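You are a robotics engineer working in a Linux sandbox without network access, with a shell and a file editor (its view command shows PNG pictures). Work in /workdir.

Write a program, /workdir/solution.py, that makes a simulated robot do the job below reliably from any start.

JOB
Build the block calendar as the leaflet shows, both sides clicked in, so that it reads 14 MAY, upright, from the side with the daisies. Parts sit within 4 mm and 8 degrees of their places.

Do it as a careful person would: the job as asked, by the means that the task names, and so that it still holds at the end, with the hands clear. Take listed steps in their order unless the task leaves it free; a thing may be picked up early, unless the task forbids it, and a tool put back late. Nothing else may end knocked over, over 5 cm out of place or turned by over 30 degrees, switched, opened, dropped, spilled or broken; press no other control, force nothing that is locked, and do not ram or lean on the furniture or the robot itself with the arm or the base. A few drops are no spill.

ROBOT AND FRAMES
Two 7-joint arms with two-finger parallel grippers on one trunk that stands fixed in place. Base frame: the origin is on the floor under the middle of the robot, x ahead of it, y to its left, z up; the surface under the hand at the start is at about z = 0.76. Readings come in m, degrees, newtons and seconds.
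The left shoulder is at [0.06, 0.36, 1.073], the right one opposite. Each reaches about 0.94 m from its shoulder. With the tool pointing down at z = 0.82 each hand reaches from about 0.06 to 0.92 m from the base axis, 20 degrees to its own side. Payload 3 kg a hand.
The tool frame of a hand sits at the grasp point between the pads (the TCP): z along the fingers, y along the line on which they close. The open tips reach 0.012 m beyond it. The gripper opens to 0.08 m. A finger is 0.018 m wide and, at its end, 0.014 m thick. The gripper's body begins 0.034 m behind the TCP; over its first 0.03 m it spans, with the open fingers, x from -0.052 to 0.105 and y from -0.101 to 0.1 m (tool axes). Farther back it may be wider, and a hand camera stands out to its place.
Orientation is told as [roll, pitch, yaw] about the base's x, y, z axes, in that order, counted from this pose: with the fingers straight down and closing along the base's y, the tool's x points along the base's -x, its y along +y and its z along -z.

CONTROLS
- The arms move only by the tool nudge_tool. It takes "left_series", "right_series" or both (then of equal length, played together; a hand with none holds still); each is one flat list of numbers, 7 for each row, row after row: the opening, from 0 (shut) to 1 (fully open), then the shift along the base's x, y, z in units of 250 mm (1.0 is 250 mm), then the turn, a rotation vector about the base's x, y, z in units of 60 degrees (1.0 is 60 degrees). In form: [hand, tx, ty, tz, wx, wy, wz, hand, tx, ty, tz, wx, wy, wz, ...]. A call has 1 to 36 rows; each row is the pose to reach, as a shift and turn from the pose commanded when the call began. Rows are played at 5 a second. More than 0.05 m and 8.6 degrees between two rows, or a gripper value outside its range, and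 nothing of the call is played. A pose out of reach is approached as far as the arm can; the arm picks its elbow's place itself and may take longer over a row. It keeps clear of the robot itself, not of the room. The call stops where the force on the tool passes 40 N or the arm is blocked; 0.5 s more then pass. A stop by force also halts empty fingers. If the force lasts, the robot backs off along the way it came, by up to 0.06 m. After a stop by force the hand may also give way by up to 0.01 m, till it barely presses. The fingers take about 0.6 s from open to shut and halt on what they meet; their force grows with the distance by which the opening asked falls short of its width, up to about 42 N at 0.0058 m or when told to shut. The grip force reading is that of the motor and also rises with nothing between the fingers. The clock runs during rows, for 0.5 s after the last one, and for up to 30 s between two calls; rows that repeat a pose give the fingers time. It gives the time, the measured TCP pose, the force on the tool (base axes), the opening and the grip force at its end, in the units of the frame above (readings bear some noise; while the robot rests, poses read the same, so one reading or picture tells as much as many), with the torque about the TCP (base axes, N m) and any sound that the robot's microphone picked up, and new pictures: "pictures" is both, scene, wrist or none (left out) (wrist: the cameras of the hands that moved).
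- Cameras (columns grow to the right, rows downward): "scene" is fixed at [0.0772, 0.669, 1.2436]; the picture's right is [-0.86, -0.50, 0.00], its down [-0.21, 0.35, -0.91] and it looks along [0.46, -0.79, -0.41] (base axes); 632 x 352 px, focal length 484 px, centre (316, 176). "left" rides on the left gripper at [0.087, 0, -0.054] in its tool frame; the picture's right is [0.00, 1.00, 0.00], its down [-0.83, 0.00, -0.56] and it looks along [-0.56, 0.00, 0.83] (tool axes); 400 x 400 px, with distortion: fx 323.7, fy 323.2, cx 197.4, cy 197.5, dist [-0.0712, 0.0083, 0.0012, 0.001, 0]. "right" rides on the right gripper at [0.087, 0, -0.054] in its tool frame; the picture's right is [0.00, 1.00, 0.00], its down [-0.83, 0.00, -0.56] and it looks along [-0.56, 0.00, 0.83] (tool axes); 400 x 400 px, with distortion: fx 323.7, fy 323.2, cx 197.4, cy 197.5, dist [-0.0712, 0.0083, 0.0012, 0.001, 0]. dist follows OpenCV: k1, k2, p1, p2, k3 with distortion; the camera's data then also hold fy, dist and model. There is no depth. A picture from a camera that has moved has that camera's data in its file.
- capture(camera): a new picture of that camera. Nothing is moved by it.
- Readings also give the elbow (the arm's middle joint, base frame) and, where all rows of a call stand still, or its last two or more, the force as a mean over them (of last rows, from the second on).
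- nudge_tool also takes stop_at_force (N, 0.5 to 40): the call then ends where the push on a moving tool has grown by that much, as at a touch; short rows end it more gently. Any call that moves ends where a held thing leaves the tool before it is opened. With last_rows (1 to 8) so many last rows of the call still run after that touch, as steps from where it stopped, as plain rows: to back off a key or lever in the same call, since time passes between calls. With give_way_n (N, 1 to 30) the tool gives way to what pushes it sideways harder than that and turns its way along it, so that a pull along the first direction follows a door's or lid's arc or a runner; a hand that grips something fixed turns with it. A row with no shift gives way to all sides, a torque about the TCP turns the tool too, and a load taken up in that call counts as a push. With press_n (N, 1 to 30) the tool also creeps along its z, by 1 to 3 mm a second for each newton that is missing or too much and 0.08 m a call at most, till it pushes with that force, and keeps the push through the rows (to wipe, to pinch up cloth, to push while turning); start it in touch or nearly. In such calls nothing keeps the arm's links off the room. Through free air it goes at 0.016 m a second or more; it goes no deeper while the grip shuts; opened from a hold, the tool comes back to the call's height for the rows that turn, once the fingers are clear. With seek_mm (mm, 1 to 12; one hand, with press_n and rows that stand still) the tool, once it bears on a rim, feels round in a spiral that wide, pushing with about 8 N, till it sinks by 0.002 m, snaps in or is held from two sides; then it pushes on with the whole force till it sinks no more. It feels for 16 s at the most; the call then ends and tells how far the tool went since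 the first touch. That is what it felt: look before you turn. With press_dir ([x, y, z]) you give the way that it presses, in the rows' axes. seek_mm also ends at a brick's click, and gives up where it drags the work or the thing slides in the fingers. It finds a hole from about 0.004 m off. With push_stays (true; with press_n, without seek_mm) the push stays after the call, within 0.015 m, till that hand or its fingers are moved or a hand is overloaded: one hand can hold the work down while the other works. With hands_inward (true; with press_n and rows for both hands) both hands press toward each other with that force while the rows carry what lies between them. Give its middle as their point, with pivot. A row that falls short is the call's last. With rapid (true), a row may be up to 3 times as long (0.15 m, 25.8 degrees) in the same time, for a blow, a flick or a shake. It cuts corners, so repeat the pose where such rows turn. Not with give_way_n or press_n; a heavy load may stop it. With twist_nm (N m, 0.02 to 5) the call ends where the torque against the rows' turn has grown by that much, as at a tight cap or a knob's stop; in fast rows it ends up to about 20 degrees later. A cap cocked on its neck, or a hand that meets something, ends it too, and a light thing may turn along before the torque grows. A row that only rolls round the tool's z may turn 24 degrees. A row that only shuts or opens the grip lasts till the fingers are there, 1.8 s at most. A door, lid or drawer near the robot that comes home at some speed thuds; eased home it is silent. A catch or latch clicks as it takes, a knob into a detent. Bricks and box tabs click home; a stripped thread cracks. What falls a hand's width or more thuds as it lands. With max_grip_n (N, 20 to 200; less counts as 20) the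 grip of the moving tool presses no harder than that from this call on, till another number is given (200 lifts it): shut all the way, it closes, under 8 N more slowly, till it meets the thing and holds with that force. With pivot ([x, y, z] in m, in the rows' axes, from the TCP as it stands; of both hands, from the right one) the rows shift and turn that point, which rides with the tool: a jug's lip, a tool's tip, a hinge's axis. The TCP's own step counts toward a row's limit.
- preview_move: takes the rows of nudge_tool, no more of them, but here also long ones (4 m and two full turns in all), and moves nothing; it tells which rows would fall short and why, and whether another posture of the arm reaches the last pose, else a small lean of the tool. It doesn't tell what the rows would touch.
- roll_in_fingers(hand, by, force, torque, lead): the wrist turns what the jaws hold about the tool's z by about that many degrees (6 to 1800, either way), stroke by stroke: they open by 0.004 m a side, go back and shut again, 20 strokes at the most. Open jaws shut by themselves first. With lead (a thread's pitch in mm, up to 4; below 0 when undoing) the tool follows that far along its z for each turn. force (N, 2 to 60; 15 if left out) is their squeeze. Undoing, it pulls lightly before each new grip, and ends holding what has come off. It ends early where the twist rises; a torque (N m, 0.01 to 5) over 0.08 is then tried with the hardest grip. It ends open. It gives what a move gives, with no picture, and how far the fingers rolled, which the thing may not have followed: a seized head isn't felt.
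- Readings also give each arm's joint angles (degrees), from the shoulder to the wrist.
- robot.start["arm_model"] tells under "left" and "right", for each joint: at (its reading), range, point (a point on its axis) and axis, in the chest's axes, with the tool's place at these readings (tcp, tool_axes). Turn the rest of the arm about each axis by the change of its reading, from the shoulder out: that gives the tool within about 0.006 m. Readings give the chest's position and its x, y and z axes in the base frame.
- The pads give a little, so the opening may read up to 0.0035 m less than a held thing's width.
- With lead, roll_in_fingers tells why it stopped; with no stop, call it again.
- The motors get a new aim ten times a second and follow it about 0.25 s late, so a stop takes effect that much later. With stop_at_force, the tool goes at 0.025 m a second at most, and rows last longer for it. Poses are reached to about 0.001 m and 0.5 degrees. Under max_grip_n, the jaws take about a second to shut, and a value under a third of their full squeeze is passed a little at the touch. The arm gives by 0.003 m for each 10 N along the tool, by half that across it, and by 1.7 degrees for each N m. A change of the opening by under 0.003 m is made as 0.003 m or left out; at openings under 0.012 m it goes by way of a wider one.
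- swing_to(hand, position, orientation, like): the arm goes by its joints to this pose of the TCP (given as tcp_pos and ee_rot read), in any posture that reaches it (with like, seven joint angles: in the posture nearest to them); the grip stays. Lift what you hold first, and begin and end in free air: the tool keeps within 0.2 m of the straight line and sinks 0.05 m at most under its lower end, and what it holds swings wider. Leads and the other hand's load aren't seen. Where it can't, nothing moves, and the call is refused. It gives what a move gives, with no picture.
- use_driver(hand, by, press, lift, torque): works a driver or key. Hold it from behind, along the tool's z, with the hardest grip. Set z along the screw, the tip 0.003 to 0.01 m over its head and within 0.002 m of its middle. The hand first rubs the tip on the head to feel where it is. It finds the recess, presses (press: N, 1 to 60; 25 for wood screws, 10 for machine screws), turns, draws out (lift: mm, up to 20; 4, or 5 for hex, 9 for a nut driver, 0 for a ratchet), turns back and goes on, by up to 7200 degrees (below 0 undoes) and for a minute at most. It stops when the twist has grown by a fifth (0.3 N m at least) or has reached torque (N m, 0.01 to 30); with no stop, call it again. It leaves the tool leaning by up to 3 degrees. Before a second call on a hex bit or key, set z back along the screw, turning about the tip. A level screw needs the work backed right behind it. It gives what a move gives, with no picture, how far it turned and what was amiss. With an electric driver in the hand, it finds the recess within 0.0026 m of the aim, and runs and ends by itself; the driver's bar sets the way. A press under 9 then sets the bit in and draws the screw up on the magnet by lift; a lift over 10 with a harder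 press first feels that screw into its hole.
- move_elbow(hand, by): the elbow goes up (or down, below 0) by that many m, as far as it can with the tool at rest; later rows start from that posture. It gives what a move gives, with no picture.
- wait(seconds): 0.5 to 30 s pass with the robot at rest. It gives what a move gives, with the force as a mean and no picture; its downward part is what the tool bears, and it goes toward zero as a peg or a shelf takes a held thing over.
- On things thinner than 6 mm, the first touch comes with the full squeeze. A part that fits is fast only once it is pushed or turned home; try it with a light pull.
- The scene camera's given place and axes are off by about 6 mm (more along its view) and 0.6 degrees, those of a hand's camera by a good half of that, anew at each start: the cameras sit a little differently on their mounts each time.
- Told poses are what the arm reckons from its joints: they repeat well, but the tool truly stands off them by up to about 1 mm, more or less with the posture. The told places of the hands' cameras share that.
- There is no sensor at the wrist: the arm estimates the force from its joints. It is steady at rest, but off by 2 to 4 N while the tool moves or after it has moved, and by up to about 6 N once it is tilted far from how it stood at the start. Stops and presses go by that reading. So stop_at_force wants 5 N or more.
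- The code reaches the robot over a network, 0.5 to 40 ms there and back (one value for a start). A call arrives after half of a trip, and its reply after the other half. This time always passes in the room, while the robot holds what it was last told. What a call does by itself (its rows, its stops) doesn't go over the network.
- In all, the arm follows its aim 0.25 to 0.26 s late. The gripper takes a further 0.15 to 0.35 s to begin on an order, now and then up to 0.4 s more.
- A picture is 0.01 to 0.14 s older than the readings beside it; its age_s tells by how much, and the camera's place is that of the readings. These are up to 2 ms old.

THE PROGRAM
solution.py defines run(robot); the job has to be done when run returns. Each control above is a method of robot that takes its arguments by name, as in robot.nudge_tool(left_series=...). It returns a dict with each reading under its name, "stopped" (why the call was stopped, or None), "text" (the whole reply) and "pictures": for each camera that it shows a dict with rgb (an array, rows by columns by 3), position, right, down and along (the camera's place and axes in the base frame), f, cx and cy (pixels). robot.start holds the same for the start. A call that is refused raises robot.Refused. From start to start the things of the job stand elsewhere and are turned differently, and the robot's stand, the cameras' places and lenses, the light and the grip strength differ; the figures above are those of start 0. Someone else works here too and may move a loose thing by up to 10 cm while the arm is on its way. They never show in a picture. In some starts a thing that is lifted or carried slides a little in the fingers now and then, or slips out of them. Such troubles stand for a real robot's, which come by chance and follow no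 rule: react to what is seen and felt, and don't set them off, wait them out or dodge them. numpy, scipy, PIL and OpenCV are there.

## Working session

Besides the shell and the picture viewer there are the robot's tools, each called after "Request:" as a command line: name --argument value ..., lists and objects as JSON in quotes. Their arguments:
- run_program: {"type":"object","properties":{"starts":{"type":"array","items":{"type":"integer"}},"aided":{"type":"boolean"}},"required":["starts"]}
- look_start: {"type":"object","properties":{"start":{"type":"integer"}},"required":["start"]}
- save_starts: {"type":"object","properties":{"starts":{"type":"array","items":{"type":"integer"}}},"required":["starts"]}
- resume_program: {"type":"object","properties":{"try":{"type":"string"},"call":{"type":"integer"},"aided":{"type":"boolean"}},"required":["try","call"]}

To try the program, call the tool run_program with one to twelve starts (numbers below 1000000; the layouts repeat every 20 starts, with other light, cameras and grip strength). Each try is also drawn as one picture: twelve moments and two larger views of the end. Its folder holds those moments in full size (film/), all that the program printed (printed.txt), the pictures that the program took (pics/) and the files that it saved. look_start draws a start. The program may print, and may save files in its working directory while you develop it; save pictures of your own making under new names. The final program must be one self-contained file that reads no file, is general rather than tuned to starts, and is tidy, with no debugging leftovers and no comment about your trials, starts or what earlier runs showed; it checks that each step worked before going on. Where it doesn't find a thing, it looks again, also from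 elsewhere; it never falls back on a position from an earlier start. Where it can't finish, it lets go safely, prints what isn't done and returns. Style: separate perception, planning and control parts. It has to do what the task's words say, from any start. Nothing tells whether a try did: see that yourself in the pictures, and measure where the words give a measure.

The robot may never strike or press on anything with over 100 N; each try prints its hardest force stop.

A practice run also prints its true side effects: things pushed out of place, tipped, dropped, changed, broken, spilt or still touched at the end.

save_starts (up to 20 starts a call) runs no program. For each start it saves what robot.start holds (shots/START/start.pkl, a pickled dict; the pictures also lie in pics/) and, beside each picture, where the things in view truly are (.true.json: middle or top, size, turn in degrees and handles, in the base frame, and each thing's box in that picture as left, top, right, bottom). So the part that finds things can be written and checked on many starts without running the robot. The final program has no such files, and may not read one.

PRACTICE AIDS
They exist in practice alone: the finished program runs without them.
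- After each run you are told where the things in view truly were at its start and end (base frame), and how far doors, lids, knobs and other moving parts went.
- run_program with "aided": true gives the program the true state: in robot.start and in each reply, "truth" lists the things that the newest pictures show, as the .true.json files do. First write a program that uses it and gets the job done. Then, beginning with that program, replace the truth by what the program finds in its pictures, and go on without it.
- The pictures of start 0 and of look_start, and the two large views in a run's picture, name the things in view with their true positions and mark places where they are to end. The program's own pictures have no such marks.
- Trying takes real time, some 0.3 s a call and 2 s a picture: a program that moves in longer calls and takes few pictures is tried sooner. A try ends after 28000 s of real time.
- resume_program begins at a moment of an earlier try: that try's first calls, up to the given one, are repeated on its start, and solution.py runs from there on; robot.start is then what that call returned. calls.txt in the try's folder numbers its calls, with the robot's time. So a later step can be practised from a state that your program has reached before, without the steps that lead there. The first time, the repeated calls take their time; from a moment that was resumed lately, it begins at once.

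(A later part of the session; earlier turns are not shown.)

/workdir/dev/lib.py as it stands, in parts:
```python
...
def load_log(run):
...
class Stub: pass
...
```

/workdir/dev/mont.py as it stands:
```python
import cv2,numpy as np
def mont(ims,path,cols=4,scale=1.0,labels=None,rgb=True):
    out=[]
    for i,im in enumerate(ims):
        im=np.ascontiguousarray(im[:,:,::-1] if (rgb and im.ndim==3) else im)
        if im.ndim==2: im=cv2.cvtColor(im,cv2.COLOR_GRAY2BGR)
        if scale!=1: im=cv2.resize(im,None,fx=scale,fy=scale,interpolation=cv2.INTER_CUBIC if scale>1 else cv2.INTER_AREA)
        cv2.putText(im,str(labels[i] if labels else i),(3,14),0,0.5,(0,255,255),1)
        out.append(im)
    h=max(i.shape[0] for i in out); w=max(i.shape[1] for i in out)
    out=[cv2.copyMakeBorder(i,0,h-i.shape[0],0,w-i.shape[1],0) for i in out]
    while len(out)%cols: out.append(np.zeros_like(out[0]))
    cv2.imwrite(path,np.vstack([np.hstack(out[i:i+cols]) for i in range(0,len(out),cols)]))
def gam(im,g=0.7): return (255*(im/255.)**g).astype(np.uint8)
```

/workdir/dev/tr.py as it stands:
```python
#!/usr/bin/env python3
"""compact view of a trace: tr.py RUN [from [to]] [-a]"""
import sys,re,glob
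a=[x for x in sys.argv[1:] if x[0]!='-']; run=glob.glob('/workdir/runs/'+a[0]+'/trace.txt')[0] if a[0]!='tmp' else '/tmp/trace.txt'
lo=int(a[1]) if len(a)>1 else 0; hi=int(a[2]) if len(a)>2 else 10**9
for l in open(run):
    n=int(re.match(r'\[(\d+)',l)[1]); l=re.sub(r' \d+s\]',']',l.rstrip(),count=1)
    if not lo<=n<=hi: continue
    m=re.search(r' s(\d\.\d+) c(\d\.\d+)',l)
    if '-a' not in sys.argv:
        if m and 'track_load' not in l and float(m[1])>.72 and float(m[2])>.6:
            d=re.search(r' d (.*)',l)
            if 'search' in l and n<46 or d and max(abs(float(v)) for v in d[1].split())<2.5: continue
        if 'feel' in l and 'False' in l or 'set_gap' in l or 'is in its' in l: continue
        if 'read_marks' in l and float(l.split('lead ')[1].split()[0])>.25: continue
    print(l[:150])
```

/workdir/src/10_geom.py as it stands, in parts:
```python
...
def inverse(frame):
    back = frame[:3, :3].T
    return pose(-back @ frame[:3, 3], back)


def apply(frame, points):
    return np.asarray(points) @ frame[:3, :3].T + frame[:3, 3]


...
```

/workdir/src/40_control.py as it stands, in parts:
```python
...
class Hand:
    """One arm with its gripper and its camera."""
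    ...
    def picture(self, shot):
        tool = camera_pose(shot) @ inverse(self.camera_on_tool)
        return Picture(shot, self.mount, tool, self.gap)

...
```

```bash
cd /workdir; python3 dev/tr.py 019_start19 96 148 -a; python3 dev/tr.py 019_start1 184 260 -a; cat dev/lib.py
```

```text
[96] feel right False z 0.7824 err -0.2 0.5 0.6 -0.3 0.3 0.0 F [2.3, 0.4, -0.4]
[98] set_gap right 11.5 35N q [ -2.  44.  27. 108. -27.  29. -26.]
[101] track_load green bar s0.88 c0.95 v0.90 n19 d(tool) 0.2 0.7 1.0 0.1 -0.3 0.2
[101] track_calendar s0.79 c0.35 v1.54 n92 d 0.0 -0.5 0.1 -0.1 -0.0 0.2
[103] track_calendar s0.80 c0.58 v1.48 n89 d 0.0 -0.5 -0.2 -0.2 -0.1 0.0
[105] track_load green bar s1.00 c0.94 v0.90 n17 d(tool) 0.8 0.1 2.8 0.2 4.4 -0.3
[105] track_calendar s0.82 c0.35 v1.56 n93 d -0.0 0.0 0.3 -0.0 0.1 0.1
[107] track_calendar s0.83 c0.67 v1.48 n89 d -0.1 0.1 -0.2 -0.0 0.1 -0.0
[109] track_load green bar s1.00 c0.96 v0.90 n17 d(tool) 0.0 -0.0 -0.0 -0.0 -0.0 -0.1
[109] track_calendar s0.79 c0.39 v1.55 n93 d 0.1 -0.4 0.5 0.1 -0.0 -0.0
[111] track_calendar s0.79 c0.56 v1.49 n89 d -0.1 -0.1 0.2 0.0 -0.0 -0.0
[113] track_load green bar s1.00 c0.95 v0.90 n17 d(tool) 0.0 0.0 0.7 -0.1 -1.0 0.0
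[113] track_calendar s0.79 c0.38 v1.59 n95 d 0.2 0.0 0.1 0.1 0.1 0.0
[115] track_calendar s0.78 c0.53 v1.49 n90 d 0.2 -0.1 -0.1 -0.0 0.0 0.1
[115] >> Trying again: the green bar doesn't go down into its place.
[117] track_load green bar s1.00 c0.99 v0.90 n17 d(tool) -0.1 -0.1 -0.3 0.0 -0.5 -0.1
[117] track_calendar s0.85 c1.14 v0.39 n23 d -0.7 -0.4 0.4 0.0 0.1 0.4
[118] feel right False z 0.7856 err 0.5 -0.4 0.3 0.3 0.0 0.2 F [0.7, 0.1, 0.2]
[124] track_calendar s0.90 c0.35 v0.84 n33 d -0.1 -0.4 0.0 0.1 0.0 -0.1
[124] track green bar s0.96 c1.00 v1.00 n23 d 0.2 -0.6 0.1 0.1 -0.0 -1.1
[124] sits green bar False off 150.9 -12.9 -15.8 -0.1 0.1 -31.0
[124] TRANSFER green bar left w12 [1. 0. 9.] [ 0.685 -0.09   0.782] yaw -121 tilt 8 -> [0.651 0.061 0.797] yaw -90 tilt 8 True
[127] track green bar s0.94 c0.97 v1.00 n24 d -0.3 0.2 0.0 -0.1 0.0 -0.0
[130] feel left False z 0.7817 err -0.0 0.6 0.0 -0.0 -0.1 0.0 F [-1.6, 1.4, 0.1]
[132] set_gap left 11.5 35N q [ 17.  67.  28.  62. -22.  56. -79.]
[135] track_load green bar s0.96 c0.95 v0.95 n20 d(tool) -0.0 -0.2 -0.0 0.0 -0.3 0.0
[135] track_calendar s0.81 c0.38 v1.68 n101 d -0.5 0.1 0.5 -0.1 0.4 -0.2
[137] track_calendar s0.85 c1.39 v1.30 n78 d -0.2 -0.3 0.5 0.1 0.1 -0.0
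[139] track_load green bar s0.82 c0.95 v0.95 n20 d(tool) -0.0 -0.1 0.1 0.0 -0.2 0.0
[139] track_calendar s0.76 c0.41 v1.64 n99 d -0.2 0.5 0.2 -0.1 0.1 -0.3
[141] track_calendar s0.82 c1.40 v1.29 n78 d 0.3 0.1 0.0 -0.0 -0.0 0.0
[143] track_load green bar s0.93 c0.95 v0.91 n19 d(tool) -0.0 -0.1 -0.1 -0.0 0.2 0.2
[143] track_calendar s0.80 c0.41 v1.69 n102 d -0.5 0.4 0.1 0.1 0.1 -0.2
[145] track_calendar s0.83 c1.35 v1.30 n78 d -0.2 0.1 -0.3 0.0 0.0 0.0
[147] track_load green bar s0.83 c0.94 v0.90 n19 d(tool) -0.0 -0.0 -0.0 -0.0 0.0 0.1
[147] track_calendar s0.75 c0.40 v1.63 n98 d -0.2 0.0 0.4 0.1 0.2 -0.2
[184] track_load green bar s0.75 c0.98 v0.90 n18 d(tool) -0.2 -0.8 0.1 0.0 -1.7 -0.1
[184] track_calendar s0.88 c1.01 v1.69 n101 d -0.8 -0.4 -0.2 0.0 -0.1 0.1
[185] feel left False z 0.7972 err -0.0 0.1 1.3 -0.2 -0.0 0.2 F [-0.1, 1.0, 1.8]
[191] track_calendar s0.91 c1.01 v2.14 n128 d 0.2 -0.1 0.3 -0.0 0.1 0.2
[191] track green bar s1.00 c0.99 v1.00 n22 d 1.1 -0.5 0.3 0.0 -0.0 0.0
[191] sits green bar False off 0.3 -45.0 0.0 -0.0 0.1 0.0
[193] track_calendar s0.98 c1.69 v0.79 n48 d 0.4 0.5 -0.1 0.0 0.0 -0.0
[193] track green bar s0.85 c0.99 v1.00 n32 d 0.4 0.3 -0.1 -0.0 -0.0 -0.1
[196] feel left False z 0.7975 err -0.0 0.3 0.2 0.1 0.0 -0.1 F [-0.4, 0.5, -0.7]
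[197] feel left False z 0.7971 err 0.2 -0.0 -0.2 0.1 0.1 -0.1 F [-0.8, 0.0, 1.3]
[203] track_calendar s0.28 c0.87 v1.89 n114 d 0.1 -5.8 -0.2 0.0 -0.0 0.5
[203] track yellow bar s0.85 c0.33 v0.89 n16 d -0.5 -1.0 0.0 0.0 0.0 0.3
[203] search yellow bar s0.83 c0.39 v0.69 n14 at [ 0.702 -0.133  0.772]
[203] track green bar s0.47 c0.55 v0.74 n20 d 1.8 5.3 -0.1 -0.0 0.0 -5.1
[203] search green bar s0.70 c0.74 v1.00 n32 at [0.759 0.014 0.8  ]
[203] track green bar s0.71 c0.74 v1.00 n35 d 0.0 -0.1 0.5 -0.9 -0.5 -0.5
[203] sits green bar False off -3.6 9.1 12.5 -0.1 0.0 -28.0
[203] TRANSFER green bar left w12 [-24.   0.  10.] [ 0.748 -0.007  0.81 ] yaw -118 tilt 15 -> [ 0.704 -0.013  0.798] yaw -90 tilt 15 True
[205] track_calendar s0.10 c0.70 v2.19 n131 d 0.8 -4.1 -0.2 -0.0 0.0 -3.1
[205] track green bar s0.54 c0.71 v1.00 n38 d 0.7 -2.7 0.0 -0.1 -0.1 -3.0
[205] search green bar s0.51 c0.72 v1.00 n38 at [0.759 0.011 0.801]
[205] >> Trying again: there is no room for the fingers at the green bar.
[206] track_calendar s0.14 c0.73 v2.17 n130 d 2.5 -4.6 -0.1 -0.0 -0.0 -1.4
[206] track green bar s0.58 c0.72 v1.00 n38 d -0.4 -0.7 0.0 0.0 -0.0 -0.0
[206] search green bar s0.61 c0.72 v1.00 n38 at [0.759 0.011 0.8  ]
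[206] sits green bar False off -0.2 9.4 12.6 0.1 -0.0 -31.1
[206] TRANSFER green bar left w12 [-8.  0.  8.] [0.755 0.004 0.809] yaw 59 tilt 0 -> [0.704 0.019 0.797] yaw -90 tilt 0 True
[209] track_calendar s0.29 c0.42 v1.78 n107 d -3.4 6.0 0.3 0.0 0.0 1.2
[209] track green bar s0.38 c0.43 v0.58 n11 d -1.0 0.5 -0.1 0.0 0.1 3.2
[209] search green bar s0.73 c0.51 v0.52 n8 at [0.753 0.002 0.8  ]
[209] track green bar s0.69 c0.49 v0.50 n9 d -0.5 -1.0 0.7 0.6 -0.3 0.4
[209] >> Trying again: the green bar isn't where it was.
[211] track_calendar s0.20 c0.76 v1.13 n68 d -3.5 2.2 0.1 -0.1 -0.0 -1.0
[211] track green bar s0.58 c0.74 v1.00 n16 d -2.6 -3.6 -0.1 0.1 0.1 3.0
[211] search green bar s0.58 c0.74 v1.00 n16 at [0.757 0.007 0.801]
[211] sits green bar False off 3.3 6.7 12.5 -0.0 -0.0 -28.1
[211] TRANSFER green bar right w12 [-1.  0.  9.] [0.756 0.007 0.81 ] yaw 62 tilt 8 -> [0.704 0.01  0.797] yaw 90 tilt 8 True
[214] track_calendar s0.30 c0.61 v1.81 n108 d -2.3 -4.8 -0.3 -0.1 0.0 -0.5
[214] search blue cube s0.82 c0.92 v0.30 n5 at [0.723 0.129 0.785]
[214] track green bar s0.65 c0.33 v0.46 n7 d 0.4 -0.2 0.0 -0.0 0.0 -1.7
[214] >> Trying again: the green bar isn't where it was.
[216] track_calendar s0.25 c0.83 v1.64 n99 d -4.3 0.6 0.0 -0.0 0.0 2.8
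[216] track green bar s0.82 c0.73 v0.93 n22 d -0.9 2.2 -2.5 -2.4 -2.9 -0.3
[218] track_calendar s0.23 c0.84 v1.40 n84 d -0.1 -6.5 0.0 0.1 0.0 0.7
[218] track orange bar s0.64 c0.50 v1.00 n12 d -1.4 0.8 0.1 -0.0 0.0 -0.2
[218] search orange bar s0.74 c0.49 v1.00 n12 at [ 0.773 -0.226  0.771]
[218] track green bar s0.68 c0.55 v0.93 n23 d 2.7 6.4 -2.6 -0.9 -0.7 -0.2
[218] search green bar s0.50 c0.57 v0.95 n24 at [0.757 0.019 0.799]
[218] track green bar s0.43 c0.58 v1.00 n52 d 0.1 0.1 5.2 3.2 3.6 -0.2
[218] sits green bar False off -5.3 8.5 7.4 4.4 -2.3 -28.6
[218] >> Trying again: there is no way to move the green bar.
[219] track_calendar s0.25 c0.86 v1.44 n87 d -0.2 -6.6 -0.1 0.0 0.1 0.6
[219] track orange bar s0.75 c0.52 v1.00 n12 d -0.8 0.5 0.1 -0.0 -0.0 -0.3
[219] track green bar s0.62 c0.56 v1.00 n23 d -2.1 0.8 5.1 3.3 3.7 0.0
[219] search green bar s0.53 c0.57 v0.98 n24 at [0.757 0.018 0.8  ]
[219] sits green bar False off -6.2 6.3 12.5 -0.0 -0.0 -28.6
[219] TRANSFER green bar left w12 [-24.   0.  10.] [ 0.745 -0.004  0.81 ] yaw -119 tilt 15 -> [ 0.704 -0.013  0.798] yaw -90 tilt 15 True
[222] track_calendar s0.15 c0.74 v2.26 n136 d 1.5 -5.1 -0.0 -0.1 -0.1 -0.4
[222] track green bar s0.51 c0.68 v1.00 n27 d 1.1 -4.5 0.2 -0.1 0.0 0.7
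[222] search green bar s0.68 c0.59 v1.00 n38 at [0.761 0.011 0.801]
[222] >> Trying again: the green bar isn't where it was.
[223] track_calendar s0.18 c0.74 v2.23 n134 d 1.5 -5.1 -0.0 0.0 -0.0 -0.5
[223] track green bar s0.66 c0.69 v1.00 n27 d 2.5 -5.4 0.2 -0.1 0.0 0.2
[223] search green bar s0.66 c0.59 v1.00 n38 at [0.761 0.011 0.801]
[223] sits green bar False off -0.8 8.8 12.6 -0.0 -0.1 -28.4
[223] TRANSFER green bar left w12 [-8.  0.  8.] [0.755 0.005 0.809] yaw 62 tilt 0 -> [0.704 0.019 0.797] yaw -90 tilt 0 True
[226] track_calendar s0.30 c0.53 v1.84 n111 d -2.9 -1.7 -0.3 -0.0 -0.0 0.1
[226] track green bar s0.56 c0.52 v0.53 n10 d -2.1 -2.5 -2.7 -6.2 4.0 3.2
[226] search green bar s0.66 c0.49 v0.50 n8 at [0.753 0.002 0.8  ]
[226] >> Trying again: the green bar isn't where it was.
[228] track_calendar s0.19 c0.82 v1.13 n68 d -3.1 2.4 0.1 -0.0 -0.1 -1.7
[228] track green bar s0.63 c0.74 v1.00 n16 d -2.5 -4.5 -0.2 0.1 -0.0 0.3
[228] search green bar s0.63 c0.74 v1.00 n16 at [0.756 0.007 0.8  ]
[228] sits green bar False off 3.7 6.3 12.4 -0.0 -0.0 -28.1
[228] TRANSFER green bar right w12 [-1.  0.  9.] [0.756 0.006 0.81 ] yaw 62 tilt 8 -> [0.704 0.01  0.797] yaw 90 tilt 8 True
[231] track_calendar s0.22 c0.69 v1.93 n116 d -1.9 -1.6 0.3 -0.1 0.0 -0.2
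[231] search blue cube s0.45 c0.59 v0.41 n9 at [0.715 0.131 0.785]
[231] track green bar s0.73 c0.37 v0.38 n7 d -0.1 -2.2 -3.0 -4.8 5.2 3.9
[231] >> Trying again: the green bar isn't where it was.
[233] track_calendar s0.19 c0.87 v1.64 n98 d -1.0 1.5 0.0 0.0 0.0 0.7
[233] track green bar s0.85 c0.70 v0.85 n21 d -1.9 0.0 -2.9 -2.6 -2.4 -0.5
[235] track_calendar s0.24 c0.72 v1.51 n91 d 2.2 -6.6 -0.1 -0.1 -0.0 -0.4
[235] track green bar s0.84 c0.66 v0.80 n22 d 2.9 -4.5 -0.4 -1.0 -4.3 0.3
[235] track green bar s0.68 c0.56 v0.80 n39 d 0.0 0.1 -0.3 -0.6 -0.2 0.1
[235] sits green bar False off 8.1 7.4 8.8 7.8 -2.4 -28.1
[235] TRANSFER green bar left w12 [3. 0. 9.] [0.758 0.006 0.806] yaw 62 tilt 11 -> [0.704 0.008 0.797] yaw -90 tilt 8 True
[238] track_calendar s0.26 c0.57 v1.92 n115 d -3.4 -4.9 0.2 -0.1 -0.1 -0.6
[238] track green bar s0.75 c0.62 v0.34 n7 d -2.2 -0.1 -2.3 -4.0 1.8 2.5
[238] >> Trying again: the green bar isn't where it was.
[240] track_calendar s0.24 c0.65 v1.14 n69 d -0.6 -0.7 -0.2 -0.1 0.0 -1.0
[240] track green bar s0.81 c0.69 v0.83 n19 d -1.8 0.8 -1.8 -2.3 -2.6 0.3
[243] track_calendar s0.20 c0.65 v1.42 n85 d -0.4 -4.7 0.1 0.0 0.0 1.3
[243] track orange bar s0.76 c0.31 v1.00 n9 d 0.6 1.4 -0.0 0.0 0.0 0.1
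[243] track green bar s0.47 c0.29 v0.76 n16 d 5.2 0.6 5.5 6.9 9.3 -4.9
[245] track_calendar s0.22 c0.81 v1.56 n94 d 3.5 -7.2 0.1 -0.0 -0.0 2.7
[245] track yellow bar s0.66 c0.46 v1.00 n15 d -0.7 -0.4 0.1 0.0 0.1 0.3
[245] search yellow bar s0.66 c0.46 v1.00 n15 at [ 0.721 -0.116  0.772]
[245] track green bar s0.86 c0.80 v0.77 n20 d 0.3 -2.3 2.9 4.6 -3.3 -0.7
[245] track green bar s0.64 c0.67 v0.93 n54 d 1.1 4.7 -4.2 -5.2 4.1 1.0
[245] sits green bar False off 4.8 7.0 5.8 10.3 -4.8 -27.4
[245] >> Trying again: there is no way to move the green bar.
[245] >> Not finished, as there is no way to move the green bar. Not in place: green bar, orange bar, yellow bar, pink cube, blue cube, roof.
import sys,glob,pickle,json,time,os
sys.path.insert(0,'/workdir/dev')
for _f in sorted(glob.glob('/workdir/src/*.py')): exec(compile(open(_f).read(),_f,'exec'))
from mont import *
np.set_printoptions(precision=3,suppress=True,linewidth=160)
exec(open('/workdir/dev/logrobot.py').read())
def load_log(run):
    f=open(run+'/log.pkl','rb'); start=pickle.load(f); calls=[]
    try:
        while True: calls.append(pickle.load(f))
    except (EOFError,pickle.UnpicklingError): pass
    files={k:sorted(glob.glob('%s/pics/*_%s.png'%(run,k)),key=lambda f:int(os.path.basename(f).split('_')[0])) for k in('left','right','scene')}
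    def fill(rep,n):
        for k,v in rep['pictures'].items(): v['file']=files[k].pop(0); v['rgb']=cv2.imread(v['file'])[:,:,::-1].copy()
    fill(start,0)
    for name,n,k,rep in calls:
        if isinstance(rep,dict): fill(rep,n)
    return start,calls
def all_truth(n):
    d={}
    for f in glob.glob('/workdir/shots/%d/pics/*.true.json'%n):
        for t in json.load(open(f))['things']: d[(t['name'],tuple(t['centre']))]=t
    return list(d.values())
class Stub: pass
def load_collect(run):
    start,calls=load_log(run); r=Stub(); r.start=start; H={h:Hand(r,h) for h in('left','right')}
    pics=[('start',h,H[h].picture(start['pictures'][h])) for h in H]; truth={}
    for name,n,k,rep in [('',0,0,start)]+calls:
        if name=='capture': last=rep
        if name=='note': pics.append((k['tag'],k['hand'],H[k['hand']].picture(last['pictures'][k['hand']])))
        elif 'truth' in rep:
            for t in rep['truth']: truth[t['name'],round(t['centre'][1],2) if 'side' in t['name'] else 0]=t
    return H,pics,true_scene(list(truth.values())),truth
def fmt(tw): return ' '.join('%5.1f'%v for v in np.r_[tw[:3]*1000,np.degrees(tw[3:])])
def draw(pic,items,scale=2,g=.7):
    im=cv2.resize(gam(pic.rgb,g),None,fx=scale,fy=scale,interpolation=cv2.INTER_CUBIC)
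    for shape,frame,*rest in items:
        E=apply(frame,shape.edges); t=np.linspace(0,1,25)[:,None]
        P=(E[:,:1]+t*(E[:,1:]-E[:,:1])).reshape(-1,3)
        P=P[pic.shows(P,Boxes.union([shape.solids.moved(frame)]+rest))]
        for u in pic.project(P): cv2.circle(im,tuple(int(v) for v in (u+.5)*scale),0,(255,0,0),-1)
    return im
COLLECT=['runs/011_start0','runs/011_start12']+sorted(glob.glob('runs/012_start*'))

class EndOfLog(BaseException): pass
class Replay:
    """feeds a logged try back to the program; stops at call `until` or where the program does something else"""
    class Refused(Exception): pass
    def __init__(s,run,until=10**9,tol=.02):
        s.start,calls=load_log(run); s.calls=[c for c in calls if c[0]!='note']; s.n=0; s.t=0; s.until=until; s.truth=s.start.get('truth'); s.tol=tol
    def __getattr__(s,name):
        def call(**k):
            if s.n>=min(len(s.calls),s.until): raise EndOfLog('end at %d'%s.n)
            nm,n,kk,rep=s.calls[s.n]
            same=nm==name and set(kk)==set(k) and all(len(k[a])==len(kk[a]) and np.abs(np.array(k[a])-kk[a]).max()<s.tol for a in k if 'series' in a)
            if s.tol>9: same=nm==name
            if not same: raise EndOfLog('diverged at %d: %s'%(n,name))
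            s.n+=1
            if isinstance(rep,str): raise s.Refused(rep)
            s.t=rep.get('t',s.t); s.truth=rep.get('truth',s.truth); return rep
        return call
def replay(run_,until=10**9,trace=False,tol=.02):
    global BUILDER,ROBOT
    ROBOT=Replay(run_,until,tol)
    try:
        if trace: exec(open('/workdir/dev/trace.py').read(),globals()); run(ROBOT)
        else: BUILDER=Builder(ROBOT); BUILDER.build()
    except EndOfLog as e: print(str(e))
    return BUILDER
```

```bash
cd /workdir; python3 dev/tr.py 019_start2 60 135 -a | grep -n "green\|feel\|calendar" | head -40; cat dev/mont.py; cat > dev/pics.py <<'E'
import sys; sys.path.insert(0,'/workdir/dev')
from lib import *
run=glob.glob('/workdir/runs/'+sys.argv[1])[0]; st,calls=load_log(run); want=[int(a) for a in sys.argv[2:] if a.isdigit()]
ims=[]
for name,n,k,rep in calls:
    if n in want and isinstance(rep,dict):
        for v in rep['pictures'].values():
            im=gam(v['rgb'],.7); s=1.5 if '-b' in sys.argv else 1
            im=cv2.resize(im,None,fx=s,fy=s,interpolation=cv2.INTER_CUBIC); cv2.putText(im,str(n),(5,20),0,.7,(255,255,255),2); ims.append(im)
cols=2 if '-b' in sys.argv else 3
while len(ims)%cols and len(ims)>cols: ims.append(ims[0]*0)
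cv2.imwrite('/workdir/dev/m.png',np.vstack([np.hstack(ims[i:i+cols]) for i in range(0,len(ims),cols)])[:,:,::-1])
E
python3 dev/pics.py 019_start1 191 193 203
```

```text
1:[66] track_calendar s0.87 c1.79 v0.89 n53 d 0.8 -0.2 -0.2 0.1 0.0 -0.1
9:[73] feel left False z 0.8329 err -0.2 0.2 -0.5 0.1 -0.0 -0.1 F [0.5, -0.1, 0.9]
12:[78] track_calendar s0.92 c1.56 v1.11 n67 d 0.1 -0.4 -0.3 -0.0 0.0 0.0
13:[79] feel left True z 0.8362 err 0.1 0.8 2.8 0.3 0.2 -0.0 F [-0.1, 1.0, 1.6]
14:[80] feel left True z 0.8351 err 0.5 -0.8 33.9 -0.1 -0.1 0.0 F [-0.2, 1.4, 2.0] snap
15:[87] track_calendar s0.96 c1.46 v1.14 n69 d 0.2 0.6 0.1 -0.0 -0.0 -0.2
19:[90] track green bar s0.78 c1.00 v1.00 n27 d -2.7 0.5 0.1 0.0 -0.0 -3.0
20:[90] sits green bar False off 244.2 51.2 -15.7 0.1 -0.0 -6.8
21:[90] TRANSFER green bar right w76 [ 0.  3. 10.] [ 0.746 -0.285  0.782] yaw -7 tilt 22 -> [ 0.65  -0.04   0.798] yaw -0 tilt 22 True
22:[92] track green bar s0.93 c0.99 v1.00 n39 d -0.2 0.1 0.2 -0.0 -0.1 0.2
23:[95] feel right False z 0.7824 err 0.2 -0.1 0.5 0.1 0.3 0.0 F [-1.1, 0.0, -0.5]
25:[100] track_load green bar s0.98 c0.99 v1.00 n43 d(tool) 0.3 0.0 0.4 -0.0 1.4 0.1
26:[100] track_calendar s0.77 c1.01 v1.27 n76 d -0.0 0.2 -0.2 -0.1 -0.1 0.1
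27:[101] feel right False z 0.7984 err -0.1 0.4 1.1 0.1 0.2 -0.2 F [-2.1, 1.6, 1.3]
28:[107] track_calendar s0.83 c1.25 v2.10 n126 d -0.2 -0.2 0.3 0.0 0.0 0.0
29:[107] track green bar s0.92 c0.98 v1.00 n39 d 0.5 -0.6 0.4 -0.0 -0.0 0.1
30:[107] sits green bar False off -0.1 -45.2 0.2 -0.0 0.0 -0.1
31:[109] track_calendar s1.00 c1.46 v0.65 n39 d 0.5 -0.0 -0.1 0.1 0.0 -0.1
32:[109] track green bar s0.75 c1.00 v1.00 n34 d 0.3 0.3 -0.2 0.1 -0.0 -0.0
33:[109] search green bar s0.81 c1.00 v1.00 n24 at [ 0.653 -0.04   0.788]
34:[112] feel right False z 0.7971 err -0.3 0.1 0.1 -0.1 -0.1 0.1 F [-2.4, -0.2, 0.0]
35:[113] feel right False z 0.7969 err -0.0 -0.5 -0.1 -0.1 -0.1 0.1 F [-2.0, 0.5, -0.8]
36:[119] track_calendar s0.33 c0.61 v1.32 n79 d -0.2 -0.2 -0.1 -0.1 0.1 0.6
37:[119] track green bar s0.39 c0.50 v0.70 n27 d 4.0 -0.7 0.6 1.6 5.2 -10.9
38:[119] search green bar s0.83 c0.74 v1.00 n29 at [ 0.705 -0.039  0.802]
39:[119] track green bar s0.79 c0.74 v1.00 n28 d 0.0 -0.4 -1.2 0.8 1.1 -0.1
40:[119] sits green bar False off -1.3 7.0 12.5 -0.0 -0.1 -27.7
41:[119] TRANSFER green bar right w12 [-1.  0.  9.] [ 0.705 -0.04   0.81 ] yaw 62 tilt 8 -> [ 0.652 -0.041  0.797] yaw 90 tilt 8 True
42:[121] track_calendar s0.24 c0.64 v1.97 n118 d 2.3 -2.7 -0.5 0.1 0.0 -0.8
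43:[121] track green bar s0.66 c0.44 v0.58 n10 d -0.0 0.0 -0.0 0.0 0.0 -1.1
44:[121] search green bar s0.74 c0.53 v0.42 n8 at [ 0.699 -0.05   0.799]
45:[121] >> Trying again: the green bar isn't where it was.
46:[123] track_calendar s0.28 c1.10 v1.29 n77 d -1.4 -3.8 -0.0 -0.0 0.1 0.1
47:[123] track green bar s0.85 c0.71 v1.00 n27 d 1.2 3.1 -0.0 -0.0 -0.0 0.5
48:[123] sits green bar False off -4.4 8.3 12.5 0.0 -0.1 -27.2
49:[123] TRANSFER green bar left w12 [-8.  0.  8.] [ 0.703 -0.043  0.809] yaw -117 tilt 0 -> [ 0.652 -0.049  0.796] yaw -90 tilt 0 True
50:[126] track_calendar s0.24 c1.04 v2.27 n136 d 7.0 -4.7 -0.5 -0.2 0.1 2.4
51:[126] track green bar s0.52 c0.68 v1.00 n36 d 3.4 2.9 -0.1 0.0 -0.0 -3.6
52:[126] search green bar s0.74 c0.68 v1.00 n34 at [ 0.71  -0.033  0.8  ]
53:[126] track green bar s0.59 c0.65 v1.00 n36 d 0.6 0.6 0.3 -0.8 1.0 0.4
import cv2,numpy as np
def mont(ims,path,cols=4,scale=1.0,labels=None,rgb=True):
    out=[]
    for i,im in enumerate(ims):
        im=np.ascontiguousarray(im[:,:,::-1] if (rgb and im.ndim==3) else im)
        if im.ndim==2: im=cv2.cvtColor(im,cv2.COLOR_GRAY2BGR)
        if scale!=1: im=cv2.resize(im,None,fx=scale,fy=scale,interpolation=cv2.INTER_CUBIC if scale>1 else cv2.INTER_AREA)
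        cv2.putText(im,str(labels[i] if labels else i),(3,14),0,0.5,(0,255,255),1)
        out.append(im)
    h=max(i.shape[0] for i in out); w=max(i.shape[1] for i in out)
    out=[cv2.copyMakeBorder(i,0,h-i.shape[0],0,w-i.shape[1],0) for i in out]
    while len(out)%cols: out.append(np.zeros_like(out[0]))
    cv2.imwrite(path,np.vstack([np.hstack(out[i:i+cols]) for i in range(0,len(out),cols)]))
def gam(im,g=0.7): return (255*(im/255.)**g).astype(np.uint8)
```

View /workdir/dev/m.png

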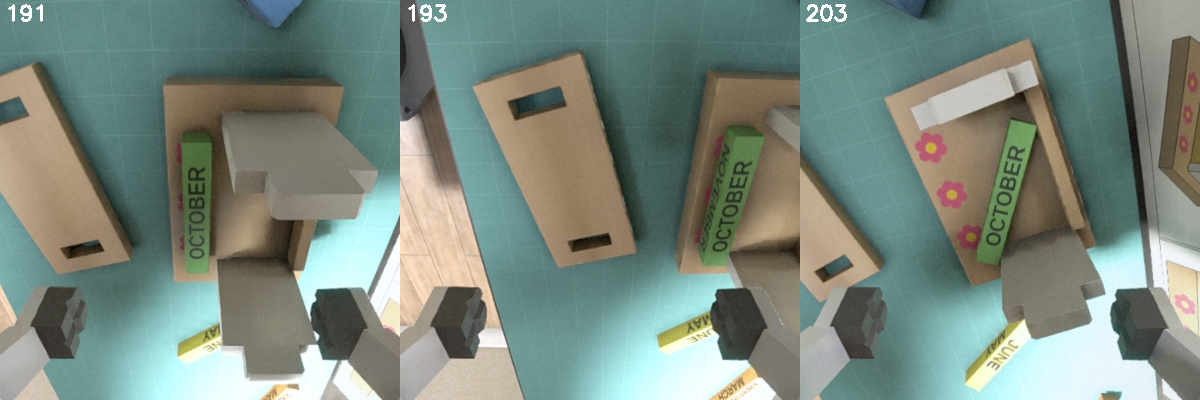

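```bash
cd /workdir; cat > dev/crop.py <<'E'
import sys; sys.path.insert(0,'/workdir/dev')
from lib import *
ims=[]
for r,want in (('019_start19',(101,105,109,113)),('019_start1',(111,115,156,160))):
    st,calls=load_log('/workdir/runs/'+r)
    for name,n,k,rep in calls:
        if n in want and isinstance(rep,dict):
            for v in rep['pictures'].values():
                im=gam(v['rgb'],.7)[215:400,150:250].copy(); im=cv2.resize(im,None,fx=1.5*1,fy=1.5*2,interpolation=cv2.INTER_CUBIC); 
                for y in range(0,555,50): im[y,:12]=255; im[y,-12:]=255
                cv2.putText(im,str(n),(15,20),0,.6,(255,255,255),1); ims.append(im)
cv2.imwrite('/workdir/dev/m.png',np.hstack(ims)[:,:,::-1])
E
python3 dev/crop.py
```

```text
(no output)
```

View /workdir/dev/m.png

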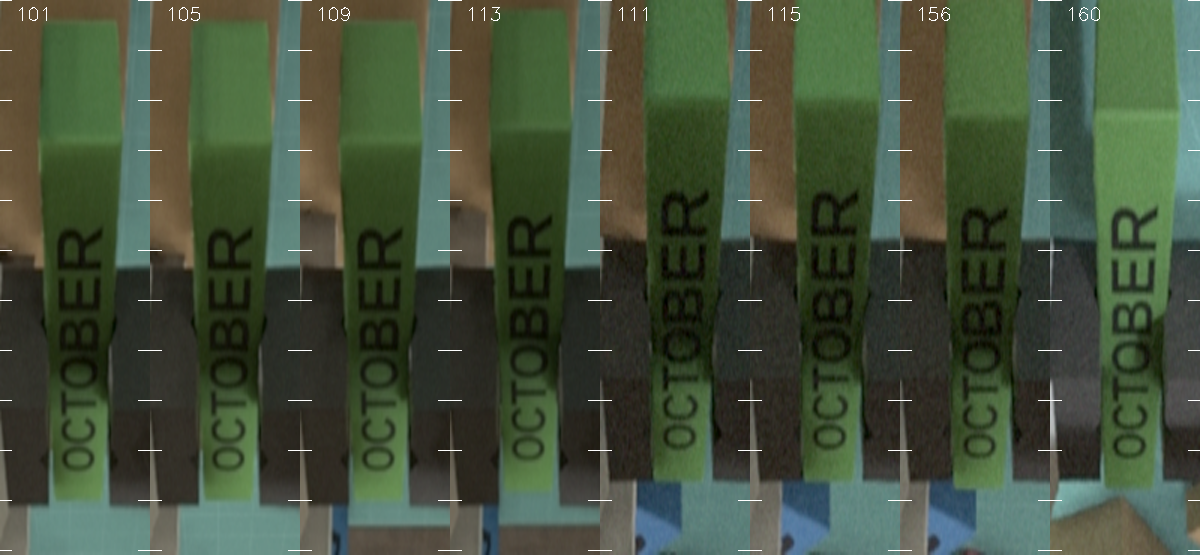

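```bash
cd /workdir; cat > dev/held.py <<'E'
import sys; sys.path.insert(0,'/workdir/dev')
from lib import *
for r,want in (('019_start19',(93,101,105,109,113,117,127,135,139,168,180,184)),('019_start1',(99,111,115,144,156,160,184))):
    st,calls=load_log('/workdir/runs/'+r); rb=Stub(); rb.start=st; H={h:Hand(rb,h) for h in('left','right')}
    for name,n,k,rep in calls:
        if n in want and isinstance(rep,dict):
            for h,v in rep['pictures'].items():
                p=H[h].picture(v)
                for t in rep['truth']:
                    if 'green' in t['name'] or 'OCT' in t['name']: print(r,n,h,(apply(inverse(p.tool),t['centre'])*1000).round(1),{k:v for k,v in t.items() if k not in('name','box')})
E
python3 dev/held.py
```

```text
019_start19 93 right [ 9.7 -1.2 69.1] {'centre': [0.638, -0.077, 0.772], 'size': [0.076, 0.012, 0.012], 'yaw': -113.0, 'tilt': 0, 'foot_top_z': [0.766, 0.778]}
019_start19 101 right [ 1.7  0.1 10.4] {'centre': [0.651, 0.061, 0.811], 'size': [0.076, 0.012, 0.012], 'yaw': -90.0, 'tilt': 0, 'foot_top_z': [0.805, 0.818]}
019_start19 105 right [ 2.3 -0.8 10.2] {'centre': [0.652, 0.06, 0.812], 'size': [0.076, 0.012, 0.012], 'yaw': -90.0, 'tilt': 0, 'foot_top_z': [0.806, 0.818]}
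019_start19 109 right [ 1.9 -0.8  9.7] {'centre': [0.652, 0.06, 0.815], 'size': [0.076, 0.012, 0.012], 'yaw': -90.0, 'tilt': 4, 'foot_top_z': [0.806, 0.824]}
019_start19 113 right [ 2.4 -0.8 11. ] {'centre': [0.652, 0.06, 0.814], 'size': [0.076, 0.012, 0.012], 'yaw': -90.0, 'tilt': 4, 'foot_top_z': [0.805, 0.823]}
019_start19 117 right [ 1.5 -0.9 11.6] {'centre': [0.685, -0.09, 0.799], 'size': [0.076, 0.012, 0.012], 'yaw': -120.0, 'tilt': 3, 'foot_top_z': [0.791, 0.808]}
019_start19 127 left [10.3  1.7 69.5] {'centre': [0.686, -0.091, 0.772], 'size': [0.076, 0.012, 0.012], 'yaw': -121.0, 'tilt': 0, 'foot_top_z': [0.766, 0.778]}
019_start19 135 left [ 0.7  1.4 10. ] {'centre': [0.652, 0.06, 0.812], 'size': [0.076, 0.012, 0.012], 'yaw': -90.0, 'tilt': 0, 'foot_top_z': [0.806, 0.819]}
019_start19 139 left [0.9 1.6 9.3] {'centre': [0.652, 0.06, 0.813], 'size': [0.076, 0.012, 0.012], 'yaw': -90.0, 'tilt': 1, 'foot_top_z': [0.806, 0.819]}
019_start19 168 left [ 1.4  1.  10. ] {'centre': [0.651, 0.06, 0.812], 'size': [0.076, 0.012, 0.012], 'yaw': -90.0, 'tilt': 0, 'foot_top_z': [0.806, 0.818]}
019_start19 180 left [ 1.4  1.2 10.2] {'centre': [0.651, 0.06, 0.812], 'size': [0.076, 0.012, 0.012], 'yaw': -89.0, 'tilt': 0, 'foot_top_z': [0.805, 0.818]}
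019_start19 184 left [ 0.9  1.3 10.3] {'centre': [0.625, 0.21, 0.797], 'size': [0.076, 0.012, 0.012], 'yaw': -90.0, 'tilt': 1, 'foot_top_z': [0.79, 0.803]}
019_start1 99 right [-6.5 -0.7 70.7] {'centre': [0.644, -0.269, 0.772], 'size': [0.076, 0.012, 0.012], 'yaw': 106.0, 'tilt': 0, 'foot_top_z': [0.766, 0.778]}
019_start1 111 right [ 1.  -0.9  9.7] {'centre': [0.704, 0.009, 0.812], 'size': [0.076, 0.012, 0.012], 'yaw': -90.0, 'tilt': 0, 'foot_top_z': [0.806, 0.818]}
019_start1 115 right [ 0.5 -0.3  9.4] {'centre': [0.702, 0.008, 0.813], 'size': [0.076, 0.012, 0.012], 'yaw': -91.0, 'tilt': 0, 'foot_top_z': [0.806, 0.819]}
019_start1 144 right [-1.6 -1.1  9.5] {'centre': [0.706, 0.01, 0.812], 'size': [0.076, 0.012, 0.012], 'yaw': -90.0, 'tilt': 0, 'foot_top_z': [0.805, 0.818]}
019_start1 156 right [-0.9 -0.8  9.9] {'centre': [0.702, 0.01, 0.811], 'size': [0.076, 0.012, 0.012], 'yaw': -90.0, 'tilt': 0, 'foot_top_z': [0.805, 0.818]}
019_start1 160 right [-1.  -0.3  9.9] {'centre': [0.615, -0.178, 0.795], 'size': [0.076, 0.012, 0.012], 'yaw': -120.0, 'tilt': 0, 'foot_top_z': [0.789, 0.802]}
019_start1 184 left [-0.7 -0.8  8.1] {'centre': [0.706, 0.009, 0.85], 'size': [0.076, 0.012, 0.012], 'yaw': 90.0, 'tilt': 0, 'foot_top_z': [0.844, 0.857]}
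```

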